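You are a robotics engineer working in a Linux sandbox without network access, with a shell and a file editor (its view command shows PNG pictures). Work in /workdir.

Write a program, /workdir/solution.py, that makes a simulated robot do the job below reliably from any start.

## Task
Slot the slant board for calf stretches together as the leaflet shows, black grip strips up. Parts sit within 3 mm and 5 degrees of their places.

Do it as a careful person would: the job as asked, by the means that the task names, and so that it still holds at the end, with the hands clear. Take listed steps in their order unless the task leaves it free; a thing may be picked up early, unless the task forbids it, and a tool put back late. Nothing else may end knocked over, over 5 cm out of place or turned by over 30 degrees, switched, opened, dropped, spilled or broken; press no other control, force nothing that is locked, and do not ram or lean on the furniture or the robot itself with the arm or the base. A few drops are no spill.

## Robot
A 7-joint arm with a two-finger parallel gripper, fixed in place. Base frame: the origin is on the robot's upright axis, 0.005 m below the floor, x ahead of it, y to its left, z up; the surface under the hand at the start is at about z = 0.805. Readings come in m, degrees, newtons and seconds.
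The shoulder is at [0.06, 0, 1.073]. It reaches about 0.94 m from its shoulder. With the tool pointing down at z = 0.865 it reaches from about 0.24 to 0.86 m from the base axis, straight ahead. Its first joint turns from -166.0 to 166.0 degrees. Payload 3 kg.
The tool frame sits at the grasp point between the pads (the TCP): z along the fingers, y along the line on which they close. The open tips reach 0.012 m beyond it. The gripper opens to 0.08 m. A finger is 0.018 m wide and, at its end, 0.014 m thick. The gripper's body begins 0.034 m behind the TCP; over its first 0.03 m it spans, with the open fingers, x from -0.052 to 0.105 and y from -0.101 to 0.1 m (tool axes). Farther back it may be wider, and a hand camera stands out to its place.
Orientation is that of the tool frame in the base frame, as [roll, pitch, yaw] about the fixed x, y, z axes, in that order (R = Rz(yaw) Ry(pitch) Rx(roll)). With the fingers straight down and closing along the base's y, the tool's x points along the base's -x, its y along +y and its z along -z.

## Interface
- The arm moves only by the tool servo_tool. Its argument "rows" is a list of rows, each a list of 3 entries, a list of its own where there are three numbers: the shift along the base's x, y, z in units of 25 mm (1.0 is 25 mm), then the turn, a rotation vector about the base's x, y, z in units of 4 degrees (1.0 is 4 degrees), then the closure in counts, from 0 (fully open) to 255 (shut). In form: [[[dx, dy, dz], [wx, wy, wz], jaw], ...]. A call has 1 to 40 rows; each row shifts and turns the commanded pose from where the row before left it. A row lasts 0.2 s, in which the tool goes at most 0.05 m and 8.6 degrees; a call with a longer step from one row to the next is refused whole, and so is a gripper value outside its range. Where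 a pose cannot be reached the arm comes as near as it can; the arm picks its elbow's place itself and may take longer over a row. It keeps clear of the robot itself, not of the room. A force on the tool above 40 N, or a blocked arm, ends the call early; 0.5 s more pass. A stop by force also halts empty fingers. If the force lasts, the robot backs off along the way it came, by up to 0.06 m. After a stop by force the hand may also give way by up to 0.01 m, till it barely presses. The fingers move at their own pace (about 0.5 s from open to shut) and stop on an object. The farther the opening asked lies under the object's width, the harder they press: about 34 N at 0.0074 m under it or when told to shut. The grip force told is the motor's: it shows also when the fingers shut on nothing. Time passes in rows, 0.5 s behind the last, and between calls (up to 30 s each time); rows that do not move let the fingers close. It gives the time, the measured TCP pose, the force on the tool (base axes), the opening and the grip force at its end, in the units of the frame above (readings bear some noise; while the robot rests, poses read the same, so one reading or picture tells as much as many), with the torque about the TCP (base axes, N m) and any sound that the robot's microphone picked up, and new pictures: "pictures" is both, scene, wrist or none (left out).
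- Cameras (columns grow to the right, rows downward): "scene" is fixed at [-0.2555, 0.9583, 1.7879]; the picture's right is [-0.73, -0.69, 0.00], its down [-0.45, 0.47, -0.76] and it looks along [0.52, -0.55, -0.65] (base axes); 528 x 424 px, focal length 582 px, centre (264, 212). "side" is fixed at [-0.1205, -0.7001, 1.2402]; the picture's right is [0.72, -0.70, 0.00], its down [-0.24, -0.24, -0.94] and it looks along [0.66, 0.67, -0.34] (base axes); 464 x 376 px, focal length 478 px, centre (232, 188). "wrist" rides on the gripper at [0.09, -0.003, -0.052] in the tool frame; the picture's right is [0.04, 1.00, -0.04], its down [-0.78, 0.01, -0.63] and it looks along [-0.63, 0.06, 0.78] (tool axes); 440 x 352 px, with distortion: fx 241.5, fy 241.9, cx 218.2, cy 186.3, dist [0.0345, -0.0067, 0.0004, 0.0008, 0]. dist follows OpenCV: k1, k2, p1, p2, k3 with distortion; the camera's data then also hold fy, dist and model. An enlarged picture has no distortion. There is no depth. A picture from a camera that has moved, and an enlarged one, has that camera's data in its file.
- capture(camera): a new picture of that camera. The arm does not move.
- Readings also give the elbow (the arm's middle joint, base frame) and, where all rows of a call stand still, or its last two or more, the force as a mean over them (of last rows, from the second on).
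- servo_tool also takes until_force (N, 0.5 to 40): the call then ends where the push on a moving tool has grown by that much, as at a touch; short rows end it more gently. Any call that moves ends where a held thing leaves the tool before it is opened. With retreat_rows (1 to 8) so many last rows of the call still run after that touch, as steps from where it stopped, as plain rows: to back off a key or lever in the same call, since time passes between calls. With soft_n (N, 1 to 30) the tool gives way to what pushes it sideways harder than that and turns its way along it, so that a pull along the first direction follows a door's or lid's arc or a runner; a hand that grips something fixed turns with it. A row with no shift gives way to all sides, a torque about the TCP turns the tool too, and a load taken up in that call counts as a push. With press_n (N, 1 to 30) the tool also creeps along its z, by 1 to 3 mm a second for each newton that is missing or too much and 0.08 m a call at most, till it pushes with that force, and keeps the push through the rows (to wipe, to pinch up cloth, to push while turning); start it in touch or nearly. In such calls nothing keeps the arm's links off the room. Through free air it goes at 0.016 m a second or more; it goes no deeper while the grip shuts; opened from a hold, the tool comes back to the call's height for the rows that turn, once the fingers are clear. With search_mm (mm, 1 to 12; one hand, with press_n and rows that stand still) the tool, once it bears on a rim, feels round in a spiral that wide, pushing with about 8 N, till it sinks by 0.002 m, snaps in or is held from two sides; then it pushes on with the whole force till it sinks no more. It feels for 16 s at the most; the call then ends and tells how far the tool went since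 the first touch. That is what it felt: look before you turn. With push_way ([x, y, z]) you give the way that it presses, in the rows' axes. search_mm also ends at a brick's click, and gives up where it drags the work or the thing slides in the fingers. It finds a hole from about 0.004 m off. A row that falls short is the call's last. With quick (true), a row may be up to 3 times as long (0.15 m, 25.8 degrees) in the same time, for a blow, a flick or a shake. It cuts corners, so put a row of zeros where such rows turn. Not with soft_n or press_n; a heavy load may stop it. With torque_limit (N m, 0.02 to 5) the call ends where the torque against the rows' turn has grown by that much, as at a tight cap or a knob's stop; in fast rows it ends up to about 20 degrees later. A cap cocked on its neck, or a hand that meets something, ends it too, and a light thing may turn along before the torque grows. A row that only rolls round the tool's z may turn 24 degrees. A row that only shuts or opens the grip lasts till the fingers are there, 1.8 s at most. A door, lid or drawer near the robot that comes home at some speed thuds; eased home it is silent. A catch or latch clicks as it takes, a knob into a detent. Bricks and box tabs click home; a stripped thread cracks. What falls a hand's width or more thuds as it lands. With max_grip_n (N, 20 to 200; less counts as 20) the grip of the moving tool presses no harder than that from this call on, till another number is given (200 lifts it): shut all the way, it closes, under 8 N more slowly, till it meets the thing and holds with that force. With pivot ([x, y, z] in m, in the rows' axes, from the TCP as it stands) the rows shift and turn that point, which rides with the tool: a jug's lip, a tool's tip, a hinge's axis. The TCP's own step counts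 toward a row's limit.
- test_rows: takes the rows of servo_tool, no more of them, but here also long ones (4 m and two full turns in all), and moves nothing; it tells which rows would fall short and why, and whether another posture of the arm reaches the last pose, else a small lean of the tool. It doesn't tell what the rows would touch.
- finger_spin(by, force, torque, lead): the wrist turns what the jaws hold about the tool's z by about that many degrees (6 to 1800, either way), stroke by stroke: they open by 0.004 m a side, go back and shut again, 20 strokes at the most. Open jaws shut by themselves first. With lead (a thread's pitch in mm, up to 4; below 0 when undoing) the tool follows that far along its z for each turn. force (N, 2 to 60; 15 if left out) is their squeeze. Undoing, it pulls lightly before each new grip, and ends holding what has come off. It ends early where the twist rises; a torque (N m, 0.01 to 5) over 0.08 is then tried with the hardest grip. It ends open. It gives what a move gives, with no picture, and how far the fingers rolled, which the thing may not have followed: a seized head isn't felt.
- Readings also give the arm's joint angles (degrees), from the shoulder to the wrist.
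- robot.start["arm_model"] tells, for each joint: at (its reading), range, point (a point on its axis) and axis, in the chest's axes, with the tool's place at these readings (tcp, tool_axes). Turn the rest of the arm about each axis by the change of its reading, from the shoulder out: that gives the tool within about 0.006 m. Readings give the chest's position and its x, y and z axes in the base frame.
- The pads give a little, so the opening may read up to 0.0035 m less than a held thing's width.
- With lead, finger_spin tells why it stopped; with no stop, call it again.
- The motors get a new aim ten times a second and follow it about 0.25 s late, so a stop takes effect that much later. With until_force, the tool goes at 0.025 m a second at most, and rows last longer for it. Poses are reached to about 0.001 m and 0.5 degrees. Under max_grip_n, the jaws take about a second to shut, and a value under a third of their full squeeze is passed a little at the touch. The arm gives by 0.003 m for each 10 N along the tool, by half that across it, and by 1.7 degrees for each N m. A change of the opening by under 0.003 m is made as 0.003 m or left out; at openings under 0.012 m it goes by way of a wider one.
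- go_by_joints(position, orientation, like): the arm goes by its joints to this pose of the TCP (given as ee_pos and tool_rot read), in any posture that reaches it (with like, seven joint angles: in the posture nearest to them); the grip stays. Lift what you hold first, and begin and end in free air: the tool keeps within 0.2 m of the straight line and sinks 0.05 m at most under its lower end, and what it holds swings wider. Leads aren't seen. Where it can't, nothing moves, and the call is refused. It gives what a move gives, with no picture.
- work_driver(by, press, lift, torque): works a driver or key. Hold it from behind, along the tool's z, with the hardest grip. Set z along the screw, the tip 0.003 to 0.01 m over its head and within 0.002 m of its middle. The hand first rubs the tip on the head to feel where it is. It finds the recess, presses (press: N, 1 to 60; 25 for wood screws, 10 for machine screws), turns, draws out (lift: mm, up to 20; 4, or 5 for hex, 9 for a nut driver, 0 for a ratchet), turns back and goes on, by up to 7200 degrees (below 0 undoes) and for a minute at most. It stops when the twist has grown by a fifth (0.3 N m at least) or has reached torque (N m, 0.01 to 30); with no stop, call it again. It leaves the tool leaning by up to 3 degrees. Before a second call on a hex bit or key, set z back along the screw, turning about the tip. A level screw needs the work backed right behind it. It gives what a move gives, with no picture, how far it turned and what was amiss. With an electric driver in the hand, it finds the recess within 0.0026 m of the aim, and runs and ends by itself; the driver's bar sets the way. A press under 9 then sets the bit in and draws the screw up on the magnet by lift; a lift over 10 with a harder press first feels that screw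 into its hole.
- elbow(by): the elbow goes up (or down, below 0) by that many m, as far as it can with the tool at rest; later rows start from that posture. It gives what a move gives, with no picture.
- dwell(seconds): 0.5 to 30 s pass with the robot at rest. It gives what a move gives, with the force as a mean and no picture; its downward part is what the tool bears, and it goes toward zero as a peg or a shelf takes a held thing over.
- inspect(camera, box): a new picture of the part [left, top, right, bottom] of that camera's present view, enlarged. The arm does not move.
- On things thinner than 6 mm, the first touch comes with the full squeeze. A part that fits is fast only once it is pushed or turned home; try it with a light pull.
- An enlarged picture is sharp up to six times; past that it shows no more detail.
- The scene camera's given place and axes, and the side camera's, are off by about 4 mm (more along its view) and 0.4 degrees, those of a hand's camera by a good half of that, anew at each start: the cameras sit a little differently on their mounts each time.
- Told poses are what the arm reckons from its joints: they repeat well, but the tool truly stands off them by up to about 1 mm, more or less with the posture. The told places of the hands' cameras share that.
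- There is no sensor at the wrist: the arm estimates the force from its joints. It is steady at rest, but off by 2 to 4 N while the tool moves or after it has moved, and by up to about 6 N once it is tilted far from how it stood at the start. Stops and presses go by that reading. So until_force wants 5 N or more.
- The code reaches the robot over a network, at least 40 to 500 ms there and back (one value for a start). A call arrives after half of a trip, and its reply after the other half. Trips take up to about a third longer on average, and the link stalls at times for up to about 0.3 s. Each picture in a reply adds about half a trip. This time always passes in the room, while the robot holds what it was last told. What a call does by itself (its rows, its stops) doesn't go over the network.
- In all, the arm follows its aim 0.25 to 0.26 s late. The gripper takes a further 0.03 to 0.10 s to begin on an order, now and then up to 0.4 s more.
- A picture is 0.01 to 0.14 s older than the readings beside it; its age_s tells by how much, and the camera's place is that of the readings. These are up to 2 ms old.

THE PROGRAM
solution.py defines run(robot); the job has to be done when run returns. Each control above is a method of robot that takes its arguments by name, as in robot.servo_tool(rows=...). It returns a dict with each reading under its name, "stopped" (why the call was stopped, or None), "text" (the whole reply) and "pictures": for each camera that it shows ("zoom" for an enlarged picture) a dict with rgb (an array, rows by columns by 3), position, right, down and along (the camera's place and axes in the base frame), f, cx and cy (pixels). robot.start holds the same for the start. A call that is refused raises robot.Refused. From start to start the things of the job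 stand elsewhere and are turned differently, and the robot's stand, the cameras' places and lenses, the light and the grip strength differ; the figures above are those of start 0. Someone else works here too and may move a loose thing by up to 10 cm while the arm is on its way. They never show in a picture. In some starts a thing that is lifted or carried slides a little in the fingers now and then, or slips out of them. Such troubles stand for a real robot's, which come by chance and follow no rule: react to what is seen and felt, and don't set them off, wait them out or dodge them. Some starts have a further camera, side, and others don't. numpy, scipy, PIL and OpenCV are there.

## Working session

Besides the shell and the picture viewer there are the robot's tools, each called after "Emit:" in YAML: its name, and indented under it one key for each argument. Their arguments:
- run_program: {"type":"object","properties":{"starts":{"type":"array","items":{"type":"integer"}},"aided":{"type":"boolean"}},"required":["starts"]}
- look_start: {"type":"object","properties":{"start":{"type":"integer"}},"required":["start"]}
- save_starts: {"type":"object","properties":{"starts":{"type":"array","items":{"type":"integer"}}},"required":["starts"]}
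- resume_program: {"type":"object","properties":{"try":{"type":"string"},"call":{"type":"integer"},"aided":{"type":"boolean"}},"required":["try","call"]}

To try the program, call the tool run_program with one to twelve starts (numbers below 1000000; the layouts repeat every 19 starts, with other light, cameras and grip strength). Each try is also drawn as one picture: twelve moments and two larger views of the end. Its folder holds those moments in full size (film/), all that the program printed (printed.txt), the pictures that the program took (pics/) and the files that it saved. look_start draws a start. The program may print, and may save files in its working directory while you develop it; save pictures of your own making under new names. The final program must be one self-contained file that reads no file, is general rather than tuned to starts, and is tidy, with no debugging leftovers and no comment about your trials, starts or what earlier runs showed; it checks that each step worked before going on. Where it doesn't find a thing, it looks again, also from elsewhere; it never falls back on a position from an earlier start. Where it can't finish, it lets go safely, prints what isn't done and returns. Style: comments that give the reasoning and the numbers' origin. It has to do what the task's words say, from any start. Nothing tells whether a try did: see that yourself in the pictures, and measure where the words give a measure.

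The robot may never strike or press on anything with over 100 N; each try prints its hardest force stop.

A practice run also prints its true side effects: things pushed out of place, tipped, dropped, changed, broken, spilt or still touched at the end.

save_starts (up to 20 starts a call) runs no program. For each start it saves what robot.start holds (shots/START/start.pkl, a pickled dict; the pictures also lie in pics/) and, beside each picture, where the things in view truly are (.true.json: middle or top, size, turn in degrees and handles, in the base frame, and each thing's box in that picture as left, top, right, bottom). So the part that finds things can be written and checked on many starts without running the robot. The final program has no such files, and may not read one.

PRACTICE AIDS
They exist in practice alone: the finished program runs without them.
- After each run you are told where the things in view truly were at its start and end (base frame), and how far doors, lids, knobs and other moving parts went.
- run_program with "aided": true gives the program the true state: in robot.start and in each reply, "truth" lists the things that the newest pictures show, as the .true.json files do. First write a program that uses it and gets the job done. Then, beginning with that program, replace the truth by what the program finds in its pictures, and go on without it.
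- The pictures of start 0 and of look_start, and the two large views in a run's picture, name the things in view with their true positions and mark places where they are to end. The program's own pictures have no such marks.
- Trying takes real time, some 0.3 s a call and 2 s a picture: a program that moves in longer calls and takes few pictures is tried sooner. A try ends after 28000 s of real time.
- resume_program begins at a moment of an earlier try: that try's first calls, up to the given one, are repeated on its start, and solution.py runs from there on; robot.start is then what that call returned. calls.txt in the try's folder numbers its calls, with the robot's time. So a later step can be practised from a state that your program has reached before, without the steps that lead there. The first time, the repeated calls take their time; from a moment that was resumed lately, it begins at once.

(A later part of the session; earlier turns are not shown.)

```bash
cd /workdir && ls runs runs/013_start16 shots | head -80; cat dev/tr.sh dev/show.py dev/ed.py dev/replay.py dev/colstat.py dev/common.py dev/t12.py dev/t13.py dev/t9.py dev/tfind.py dev/x_one.py
```

```text
runs:
002_start1
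003_start0
004_start0
005_start0
006_start0
006_start1
006_start10
006_start11
006_start2
006_start3
006_start4
006_start5
006_start6
006_start7
006_start8
006_start9
007_start0
007_start13
007_start14
007_start17
008_start0
009_start0
009_start5
010_start1
010_start5
011_start5
011_start8
012_start5
012_start8
013_start16
013_start5
013_start9
014_start9

runs/013_start16:
calls.txt
film
film.png
log.pkl
pics
printed.txt
solution.py
state_114.pkl
state_147.pkl
state_179.pkl
state_207.pkl
state_240.pkl
state_273.pkl
state_306.pkl
state_32.pkl
state_329.pkl
state_342.pkl
state_369.pkl
state_86.pkl
trace.txt

shots:
0
1
10
11
12
13
14
15
16
17
18
2
3
4
5
6
7
8
9
#!/bin/bash
# tr.sh RUN FROMPATTERN [N]  : compact trace
sed -n "/$2/,\$p" /workdir/runs/$1/trace.txt | sed -E 's/ q \[[^]]*\]//; s/ +/ /g; s/\[ /[/g; s/the force on the tool changed by as much as was asked; the commanded pose now lies on the row.s line, as far along as the tool got/TOUCH/' | cut -c1-${4:-330} | head -${3:-60}
import sys,pickle,cv2,numpy as np,glob
sys.path.insert(0,'/workdir')
from mont import mont
d=glob.glob(f'/workdir/runs/{sys.argv[1]}')[0]; L=pickle.load(open(d+'/log.pkl','rb')); cols=int(sys.argv[2]); k=float(sys.argv[3]); ims=[]; F=sorted(glob.glob(d+'/pics/*_zoom.png'),key=lambda f:int(f.split('/')[-1].split('_')[0]))
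for a in sys.argv[4:]:
    n=abs(int(a)); im=cv2.imread(F[[v[0] for v in L['views']].index(n)]); im=(255*(im/255.)**.8).astype('u1'); im=cv2.resize(im,None,fx=k,fy=k,interpolation=cv2.INTER_CUBIC if k>1 else cv2.INTER_AREA)
    for name,held,P,s,sc,px in L['ov'].get(int(a),[]):
        for p in px.astype('f4'): cv2.circle(im,tuple(np.round(((p+.5)*k-.5)*8).astype(int)),5,(0,255,0) if sc>.5 else (0,0,255),-1,cv2.LINE_AA,3)
    cv2.putText(im,str(n),(3,14),0,.5,(0,255,255)); ims.append(im)
mont(ims,'/workdir/pics/a.png',cols)
def sub(p,a,b,new):
    p='/workdir/'+p; s=open(p).read(); i=s.index(a); j=s.index(b,i) if b else len(s); open(p,'w').write(s[:i]+new+s[j:])
def rep(p,a,b):
    p='/workdir/'+p; s=open(p).read(); assert s.count(a)==1,(p,a,s.count(a)); open(p,'w').write(s.replace(a,b))
from tfind import *
def load_run(d,cam=None):
    L=pickle.load(open(d+'/log.pkl','rb')); F=sorted(glob.glob(d+'/pics/*_zoom.png'),key=lambda f:int(f.split('/')[-1].split('_')[0]))
    cams=[Camera() for _ in L['cam']]; cam=cams[0]
    for c,(e,g) in zip(cams,L['cam']): c.error,c.grey=e,g
    class D(dict):
        def __missing__(s,n):
            k=ids.index(n); f=F[k]; c=json.load(open(f[:-3]+'json')); c['rgb']=cv2.imread(f)[...,::-1]; w=L['views'][k]; s[n]=View(c,cams[w[3]] if len(w)>3 else cam,w[1],[carry(w[1],b) for b in hand_blocks(w[2])]); s[n].id=n
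            if len(w)>3: s[n].hand=w[4]
            return s[n]
    ids=[v[0] for v in L['views']]
    return L,D(),ids,cam
def overlay(v,parts,others=(),k=1.5):
    im=cv2.resize((255*(v.rgb[...,::-1]/255)**.8).astype('u1'),None,fx=k,fy=k,interpolation=cv2.INTER_CUBIC)
    for p in parts:
        for q in v.project(carry(p.stretched(v.tool),v.edge_points(p,list(parts)+list(others))[0])): cv2.circle(im,tuple(np.round(((q+.5)*k-.5)*8).astype(int)),5,(0,255,0),-1,cv2.LINE_AA,3)
    return im
np.set_printoptions(suppress=True,linewidth=200,precision=2)
from common import *
for f in ('10_geom','20_parts'): exec(open(f'/workdir/src/{f}.py').read())
NAMES={'base plate':'plate','low cross rib':'low rib','tall cross rib':'tall rib','wedge side':'wedge','heel bar':'heel bar','tread slat':'slat'}
def true_poses(things,s):
    out=[]
    for t in things:
        if t['name'] in NAMES:
            n=NAMES[t['name']]; c=SHAPES[n].corners; mid=(c.min(0)+c.max(0))/2*s
            out.append((n,shift(*np.array(t['centre'])*1000)@turn(Z*(t['yaw']+(0 if n in('plate','wedge') else 90)))@shift(*-mid),t['tilt']))
    return out
def true_scale(st):
    a=b=0
    for t in truth(st):
        for n,d in (('base plate',(290,170)),('wedge side',(260,0)),('low cross rib',(0,154)),('heel bar',(0,160)),('rib board',(260,205)),('wedge board',(300,0))):
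            if t['name']==n: a+=np.dot(d,t['size'][:2])*1000; b+=np.dot(d,d)
    return a/b
if __name__=='__main__':
  for st in range(12):
    s=true_scale(st); L=pickle.load(open(f'runs/006_start{st}/log.pkl','rb'))[:5]; acc={}; med=[]
    for a,r in L:
        c=r['pictures']['zoom']; T=inv(pose(np.c_[c['right'],c['down'],c['along']],c['position']*1000)); im=np.log(cv2.GaussianBlur(c['rgb'].astype('f4'),(0,0),.8)+8)
        med.append(int(c['rgb'].mean()))
        tool=pose(Rotation.from_euler('xyz',a['tool_rot'],degrees=True).as_matrix(),np.array(a['ee_pos'])*1000)
        def samp(k,P):
            q=carry(T,P); u=(q[:,:2]/q[:,2:]*c['f']+[c['cx'],c['cy']]).astype(int); ok=(u>0).all(1)&(u<[440,350]).all(1)
            acc.setdefault(k,[]).extend(im[u[ok,1],u[ok,0]])
        samp('fin',carry(tool,[[9,56,-13],[9,-56,-13],[9,58,-17],[9,-58,-17]]))
        for n,F,tl in true_poses(truth(st),s):
            sh=SHAPES[n]
            for col in set(sh.colours):
                m=(sh.colours==col)&(sh.patches[:,5]>.5); samp(n[:2]+str(col),carry(F,sh.patches[m,:3]*s))
    o=''
    for k,v in acc.items():
        if k=='lo0' or not v: continue
        v=np.median(v,0); o+=' %s %3d %3d %3d |'%(k,np.exp(v.mean()),100*(v[0]-v[1]),100*(v[1]-v[2]))
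    print(st,round(s,3),o,med)
import json,pickle,glob,sys,numpy as np
sys.path.insert(0,'/workdir')
from mont import mont
def truth(s):
    s%=19; th={}
    for f in glob.glob(f'/workdir/shots/{s}/pics/000_*.true.json'):
        for t in json.load(open(f))['things']: th[(t['name'],tuple(t['centre']))]=t
    return list(th.values())
from replay import *
ims=[]
for d in sys.argv[1:]:
    st=int(d.split('start')[1]); L,D,ids,cam=load_run('/workdir/runs/'+d); W=[w[0] for w in L['views'] if w[3]==0]; V=[D[i] for i in W[13:25]]
    l=[x for x in open('/workdir/runs/'+d+'/trace.txt') if x.startswith('plate ')][1]; a=l.split('[')[1].split(']'); P=Part('plate',twist(np.array(a[0].split(),float)),float(a[1])/100)
    t0=time.time(); K=Desk(V,P,P.pose[2,3]-20*P.scale); print(time.time()-t0)
    c=lambda a:np.clip(a*255,0,255).astype('u1')[280:640]
    im=np.dstack([c(K.odd),c(K.agree),c(K.room/60+.3*(K.room>0))]); ims.append(cv2.resize(im,None,fx=.55,fy=.55,interpolation=cv2.INTER_AREA))
mont(ims,'/workdir/pics/a.png',3)
# check of the closed-form wrist angles against the logged joints
from replay import *
import re
S=np.array([60,0,1073.])
def wrist(frame):
    z=frame[:3,2]; last=carry(frame,-207*Z)-S; fore=unit(last)
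    upper,lower=np.hypot(316,82.5),np.hypot(384,82.5)
    for _ in range(5):
        e=unit(fore-(fore@z)*z); w=last-88*e; span=norm(w)
        dip=np.degrees(np.arccos(np.clip((span**2+lower**2-upper**2)/(2*span*lower),-1,1)))+12.1
        fore=carry(turn(dip*unit(np.cross(Z,w))),unit(w))
    bend=np.degrees(np.arccos(fore@z))
    hand=np.degrees(np.arctan2(-e@frame[:3,1],-e@frame[:3,0]))
    return upper+lower-span,bend,hand
for d in sys.argv[1:]:
    L=pickle.load(open(f'/workdir/runs/{d}/log.pkl','rb')); Q={}
    for l in open(f'/workdir/runs/{d}/trace.txt'):
        m=re.match(r'\s+#(\d+).* q \[([^\]]*)\]',l)
        if m: Q[int(m[1])]=np.array(m[2].split(),int)
    E=[]
    for w in L['views']:
        if w[0]-1 in Q: q=Q[w[0]-1]; sp,b,h=wrist(w[1]); E.append((w[0],q[2],q[4],q[5],b-q[5],-q[6],wrap(h+q[6]),sp,q[3]))
    E=np.array(E); print(d,'q3',E[:,1].min(),E[:,1].max(),'q5',E[:,2].min(),E[:,2].max(),'bend err',np.percentile(E[:,4],[0,50,100]),'hand err',np.percentile(E[:,6],[0,5,50,95,100]))
from replay import *
def survey_views(d):
    L,D,ids,cam=load_run('/workdir/runs/'+d); W=[w[0] for w in L['views'] if len(w)<4 or w[3]==0]
    return [D[i] for i in W[:5]],[D[i] for i in W[12:21]]
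def rep(Q,TP): return ' '.join('%s%d/%d/%d%s'%(p.name[0],p.score*100,p.rough*100,p.rank,'' if err(p,TP)[0]<6 and abs(err(p,TP)[1])<3 else '(X%d L%d)'%(err(p,TP)[0],lean(p.pose))) for p in Q)
if __name__=='__main__':
  for d in sys.argv[1:]:
    st=int(d.split('start')[1]); V0,V=survey_views(d)
    s=true_scale(st); TP=true_poses(truth(st),s); P=[Part(n,F,s) for n,F,_ in TP if n=='plate']; table=P[0].pose[2,3]-20*s
    t0=time.time(); p=Part('plate',np.eye(4),1.); Q0=find(p,at_rest(p,[np.eye(4)],V0,803-8),V0,[]); t1=time.time(); Q=[]
    for n,k in (('tall rib',1),('heel bar',1),('low rib',1),('slat',5),('wedge',2)):
        p=Part(n,np.eye(4),s); Q+=find(p,at_rest(p,[np.eye(4)],V,table),V,P+Q,k)
    print(st,rep(Q0+Q,TP),'%.0f+%.0fs'%(t1-t0,time.time()-t1),flush=True)
from colstat import *
import time
for f in ('30_vision','35_find'): exec(open(f'/workdir/src/{f}.py').read())
def tool_of(a): return pose(Rotation.from_euler('xyz',a['tool_rot'],degrees=True).as_matrix(),np.array(a['ee_pos'])*1000)
def err(p,TP):
    best=None
    for n,F,tl in TP:
        if n==p.name:
            d=p.middle()-Part(n,F,p.scale).middle(); a=wrap(bearing(p.pose[:3,0])-bearing(F[:3,0]))
            if n not in('plate','wedge'): a=wrap(2*a)/2
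            if best is None or norm(d)<best[0]: best=(norm(d),a)
    return best
if __name__=='__main__':
  for st in map(int,sys.argv[1:]):
    s=true_scale(st); L=pickle.load(open(f'runs/006_start{st}/log.pkl','rb'))[:5]; cam=Camera()
    V=[View(r['pictures']['zoom'],cam,tool_of(a),80) for a,r in L]; cam.grey=np.median([v.rgb.mean() for v in V])
    TP=true_poses(truth(st),s); table=[F[2,3] for n,F,_ in TP if n=='plate'][0]-20*s; known=[]; t0=time.time(); o=''
    for n,k in (('plate',1),('tall rib',1),('heel bar',1),('low rib',1),('wedge',2),('slat',5)):
        P=find_parts(V,n,s,table,k+1,known); known+=P[:k]
        o+=' %s:'%n[:2]+' '.join('%d/%d%s'%(p.score*100,p.rough*100,'' if err(p,TP)[0]<6 and abs(err(p,TP)[1])<3 else '(X%d)'%err(p,TP)[0]) for p in P)
    print(st,o,'%.0fs'%(time.time()-t0),flush=True)
_s1 = Job.step
def _one(self):
    _s1(self); self.steps = self.steps[:len(self.scene.built)]
Job.step = _one
```

View /workdir/start0/pics/000_scene.png

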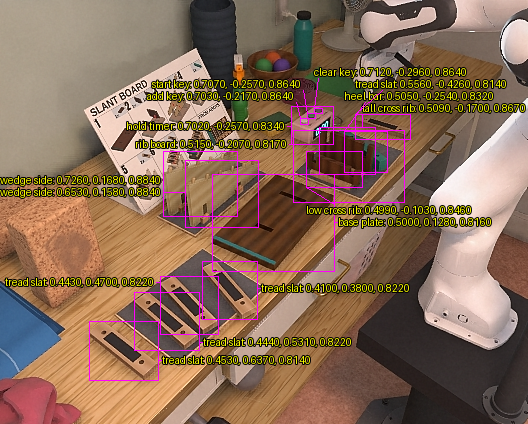

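```bash
cd /workdir && grep -h -E "^(entry|arc|pressed)" runs/014_start9/trace.txt runs/013_start5/trace.txt runs/013_start16/trace.txt | cut -c1-120; grep -E "^   (tall|low|wedge|heel|slat)" runs/013_start9/trace.txt | cut -c1-100 | tail -22; dev/tr.sh 014_start9 ===== 40 200
```

```text
entry 5.9 29.0 8.48
arc [ -0.1   -2.06 -15.14   0.09  -0.16  -0.17] [248, 249]
arc [ 0.11  6.8  -8.25  0.09 -0.16 -0.17] [251, 252]
arc [-0.21  7.88  0.29  0.09 -0.16 -0.17] [254, 255]
pressed [-0.28  0.71  0.03  0.09  0.01  0.3 ]
entry 7.8 30.0 9.45
pressed [ -0.04   0.57 -14.31  -0.41   0.14   0.01]
entry 9.46 7.0 6.12
pressed [ 0.14 -0.24  0.29 -0.21  0.08  0.12]
entry 9.33 7.0 6.12
pressed [-0.22 -0.82  0.73 -0.11 -0.21 -0.08]
entry 10.12 8.0 6.12
pressed [-0.27  0.46  1.23 -0.31  0.4  -0.46]
entry 9.8 8.0 6.12
pressed [ 0.37 -0.4   0.9   0.09  0.03  0.28]
entry 7.39 30.0 8.97
pressed [ -0.41  -0.07 -12.94  -0.17   0.11   0.27]
entry 9.75 8.0 5.92
pressed [ 0.01 -0.3   1.    0.03 -0.06  0.1 ]
entry 9.27 7.0 5.92
pressed [-0.36 -0.94  1.54  0.03 -0.17  0.09]
entry 9.31 7.0 5.92
pressed [ 0.81  0.11  1.49 -0.17 -0.26 -0.16]
   wedge 0.85 [-0.66 -0.34  0.95 -0.12 -0.07  0.34]
   tall rib 0.85 [ 0.1  -0.13  0.17  0.25  0.02  0.33]
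   low rib 0.6 [ 0.16 -1.45  0.25  0.21  0.03  0.13]
   wedge 0.75 [-1.74 -0.19  1.14  0.14 -0.3   0.19]
   wedge 0.6 [-0.14 -0.09  1.1  -0.15  0.   -0.03]
   wedge 0.75 [-1.31 -0.12  2.01 -0.09 -0.38  0.19]
   heel bar 0.89 [-0.77  1.15  0.62 -0.31 -0.2   0.72]
   wedge 0.92 [ 0.21 -0.52  1.11 -0.13 -0.   -0.05]
   wedge 0.84 [-0.63 -0.69  2.14 -0.05 -0.48  0.03]
   slat 0.23 [-0.68 -0.08  1.51  0.   -0.23  0.38]
   wedge 0.88 [ 0.25 -0.61  1.14 -0.24 -0.01 -0.  ]
   wedge 0.82 [ 0.08 -0.55  2.13 -0.   -0.54  0.14]
   slat 0.94 [ 0.13  0.3   1.   -0.23  0.21  0.28]
   wedge 0.9 [ 0.   -0.55  1.21 -0.23 -0.03  0.19]
   wedge 0.84 [-0.37 -0.37  1.95  0.1  -0.52  0.36]
   slat 0.95 [ 0.23  0.37  0.97 -0.28  0.34  0.25]
   wedge 0.73 [ 0.07 -0.33  1.26 -0.22 -0.02 -0.01]
   wedge 0.76 [-0.47 -0.46  1.73  0.29 -0.45  0.31]
   slat 0.96 [-0.12 -0.07  1.03 -0.12  0.25  0.25]
   wedge 0.66 [-0.11 -0.29  1.2  -0.28 -0.04  0.13]
   wedge 0.23 [-0.69 -0.6   1.71  0.29 -0.49  0.06]
   slat 0.95 [-0.23 -1.46  1.06 -0.12  0.27  0.55]
===== slat 216
 #217 t397 8 [519.9 283.2 983.3] F [0.9, 0.2, 1.6] w 80.0 0.2 lag [0.1 0. 0.4] [0.1 -0.1 0.2]
 #219 t400 8 [539.1 391.7 982.8] F [2.0, 0.5, 1.2] w 80.0 0.0 lag [0.6 0.2 -0.1] [0. 0.1 0.1]
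track slat 0.85 [0.16 -0.29 -0.93 0.66 0.05 0.03] [218, 220]
grip [-12. 0. -4. -15.69 0. -179.32] 38.57 272.96 [37.43 554.14 831.94 -47.17 -7.68 -6.61 0. ]
 #221 t403 11 [495. 337.2 858.6] F [1.1, 1.2, -1.1] w 38.2 0.1 lag [-0.2 -0.5 -0.9] [0.1 0. -0.2]
track slat 0.92 [0.04 -0.08 0.2 0.01 0. -0.01] [222]
 #223 t404 2 [497.9 336.8 845. ] F [1.9, 0.4, -1.2] w 38.2 0.0 lag [0.1 -0.3 0.1] [0.1 0. -0.1]
 #224 t406 3 {'until_force': 9} [499.3 336.2 831.8] F [1.4, -0.7, -0.8] w 38.2 0.0 lag [-0.8 -0.4 -0.3] [0.1 0. -0.2]
 #225 t407 2 [499.3 336.3 832.1] F [1.6, -0.8, -0.6] w 34.3 37.9 lag [-0.8 -0.3 -0. ] [0.1 0. -0.2]
 #226 t408 3 [499.9 336.3 861.5] F [2.5, -0.3, -4.1] w 34.3 38.0 lag [-0.2 -0.3 -0.6] [0.1 0. -0.2]
 #227 t412 15 [505.5 117.5 966.4] F [2.1, -0.7, -2.3] w 34.3 38.1 lag [-0.3 -0.2 -0.6] [0. -0. 0.1]
 #229 t414 3 [491.7 191.9 939. ] F [1.4, -0.4, -0.6] w 34.3 37.9 lag [0.1 0.3 -0.6] [0. -0.1 0.1]
build 0.7 [-0.06 -0. 0. 0. -0. 0.22] [228, 230]
 wedge 0.89 [-0.03 -1.1 1.18 -0.26 0.04 -0.07]
 wedge 0.82 [-0.46 -0.91 2.16 0.02 -0.53 0.06]
seat [-0.77 -0.42 1.15 -1.01 0.38 1.7 ] 0.5
entry 5.9 29.0 8.48
 #231 t416 4 [495.4 162.5 943.7] F [1.3, -0.2, -2.0] w 34.3 38.0 lag [-0.3 -0. -0.3] [-0.1 -0.2 0.1]
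 #232 t417 2 [496.4 155.7 927. ] F [1.1, -1.6, -0.3] w 34.3 38.0 lag [-0.5 -0.8 -0.1] [-0.2 -0.1 0. ]
hold 0.8 [0.74, 0.82, 0.65] [0.21 -0.16 -0.69 0. 0.05 0.01] [233, 234, 235]
 #236 t418 1 [497.2 153.5 921.9] F [1.0, 0.9, -1.1] w 34.3 38.7 lag [0.1 -0.9 -0.1] [-0.2 -0.1 0. ]
 #237 t420 4 {'until_force': 7} [497.9 149.8 910.3] F [1.2, 1.2, -0.6] w 34.3 38.3 lag [-0.1 -0.6 -0.4] [-0.2 -0.1 0. ]
settled [-0.16 -0.37 14.58 -0.16 -0.61 15.08] aim 15.43 stop 8.48
 #238 t426 26 [498.1 148.5 904.7] F [0.7, -0.7, -0.4] w 34.3 38.4 lag [-0.2 -0.2 -1.3] [-0.2 -0.1 0. ]
stirred [-0.23 0.32 8.87 -0.23 0.07 9.37] aim 10.43 stop 8.48
 #239 t427 2 {'until_force': 7} [498.6 147.7 903.7] F [0.4, 1.7, 1.9] w 34.3 37.8 lag [0.1 -0.3 -0.2] [-0.1 -0.3 0.2]
lowered [0.16 -0.24 7.46 0.16 -0.23 8.45] aim 8.18 stop 8.48
before release [240, 241]
 #242 t429 2 [498.9 147.1 904. ] F [0.1, -1.1, 2.3] w 45.2 0.1 lag [0.4 -0.9 0.1] [-0.2 0.2 0.1]
 #243 t431 5 [491.9 139.3 947.3] F [0.7, -0.4, -1.5] w 45.2 0.0 lag [-0.1 -0.3 -0.3] [-0.3 0.2 0.1]
released [244, 245]
 #246 t433 6 [508.5 165.9 926. ] F [-0.3, -1.2, -1.7] w 0.0 29.0 lag [0.6 -0.6 -0.3] [-0.2 -0. 0.2]
 #247 t435 5 {'until_force': 7} [508.7 163.2 917.1] F [-0.3, -0.4, -1.1] w 0.0 29.3 lag [0.2 -0.2 -0.3] [-0.1 -0.1 0.2]
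arc [-0.1 -2.06 -15.14 0.09 -0.16 -0.17] [248, 249]
 #250 t437 6 {'until_force': 7} [507.3 169. 907.6] F [1.6, -1.1, -0.3] w 0.0 29.6 lag [-0.2 0.1 -1.1] [-0.1 -0.1 0.2]
arc [0.11 6.8 -8.25 0.09 -0.16 -0.17] [251, 252]
 #253 t440 6 {'until_force': 7} [508. 167.2 899.2] F [1.5, 1.9, -0.3] w 0.0 29.5 stopped in row 6: TOUCH lag [0. 0. 0.] [-0. -0. 0.]
arc [-0.21 7.88 0.29 0.09 -0.16 -0.17] [254, 255]
 #256 t442 2 [507.3 169.2 904.4] F [2.8, -0.6, -3.3] w 0.0 29.2 lag [-0.3 -0. -0.4] [-0. -0. 0.]
```

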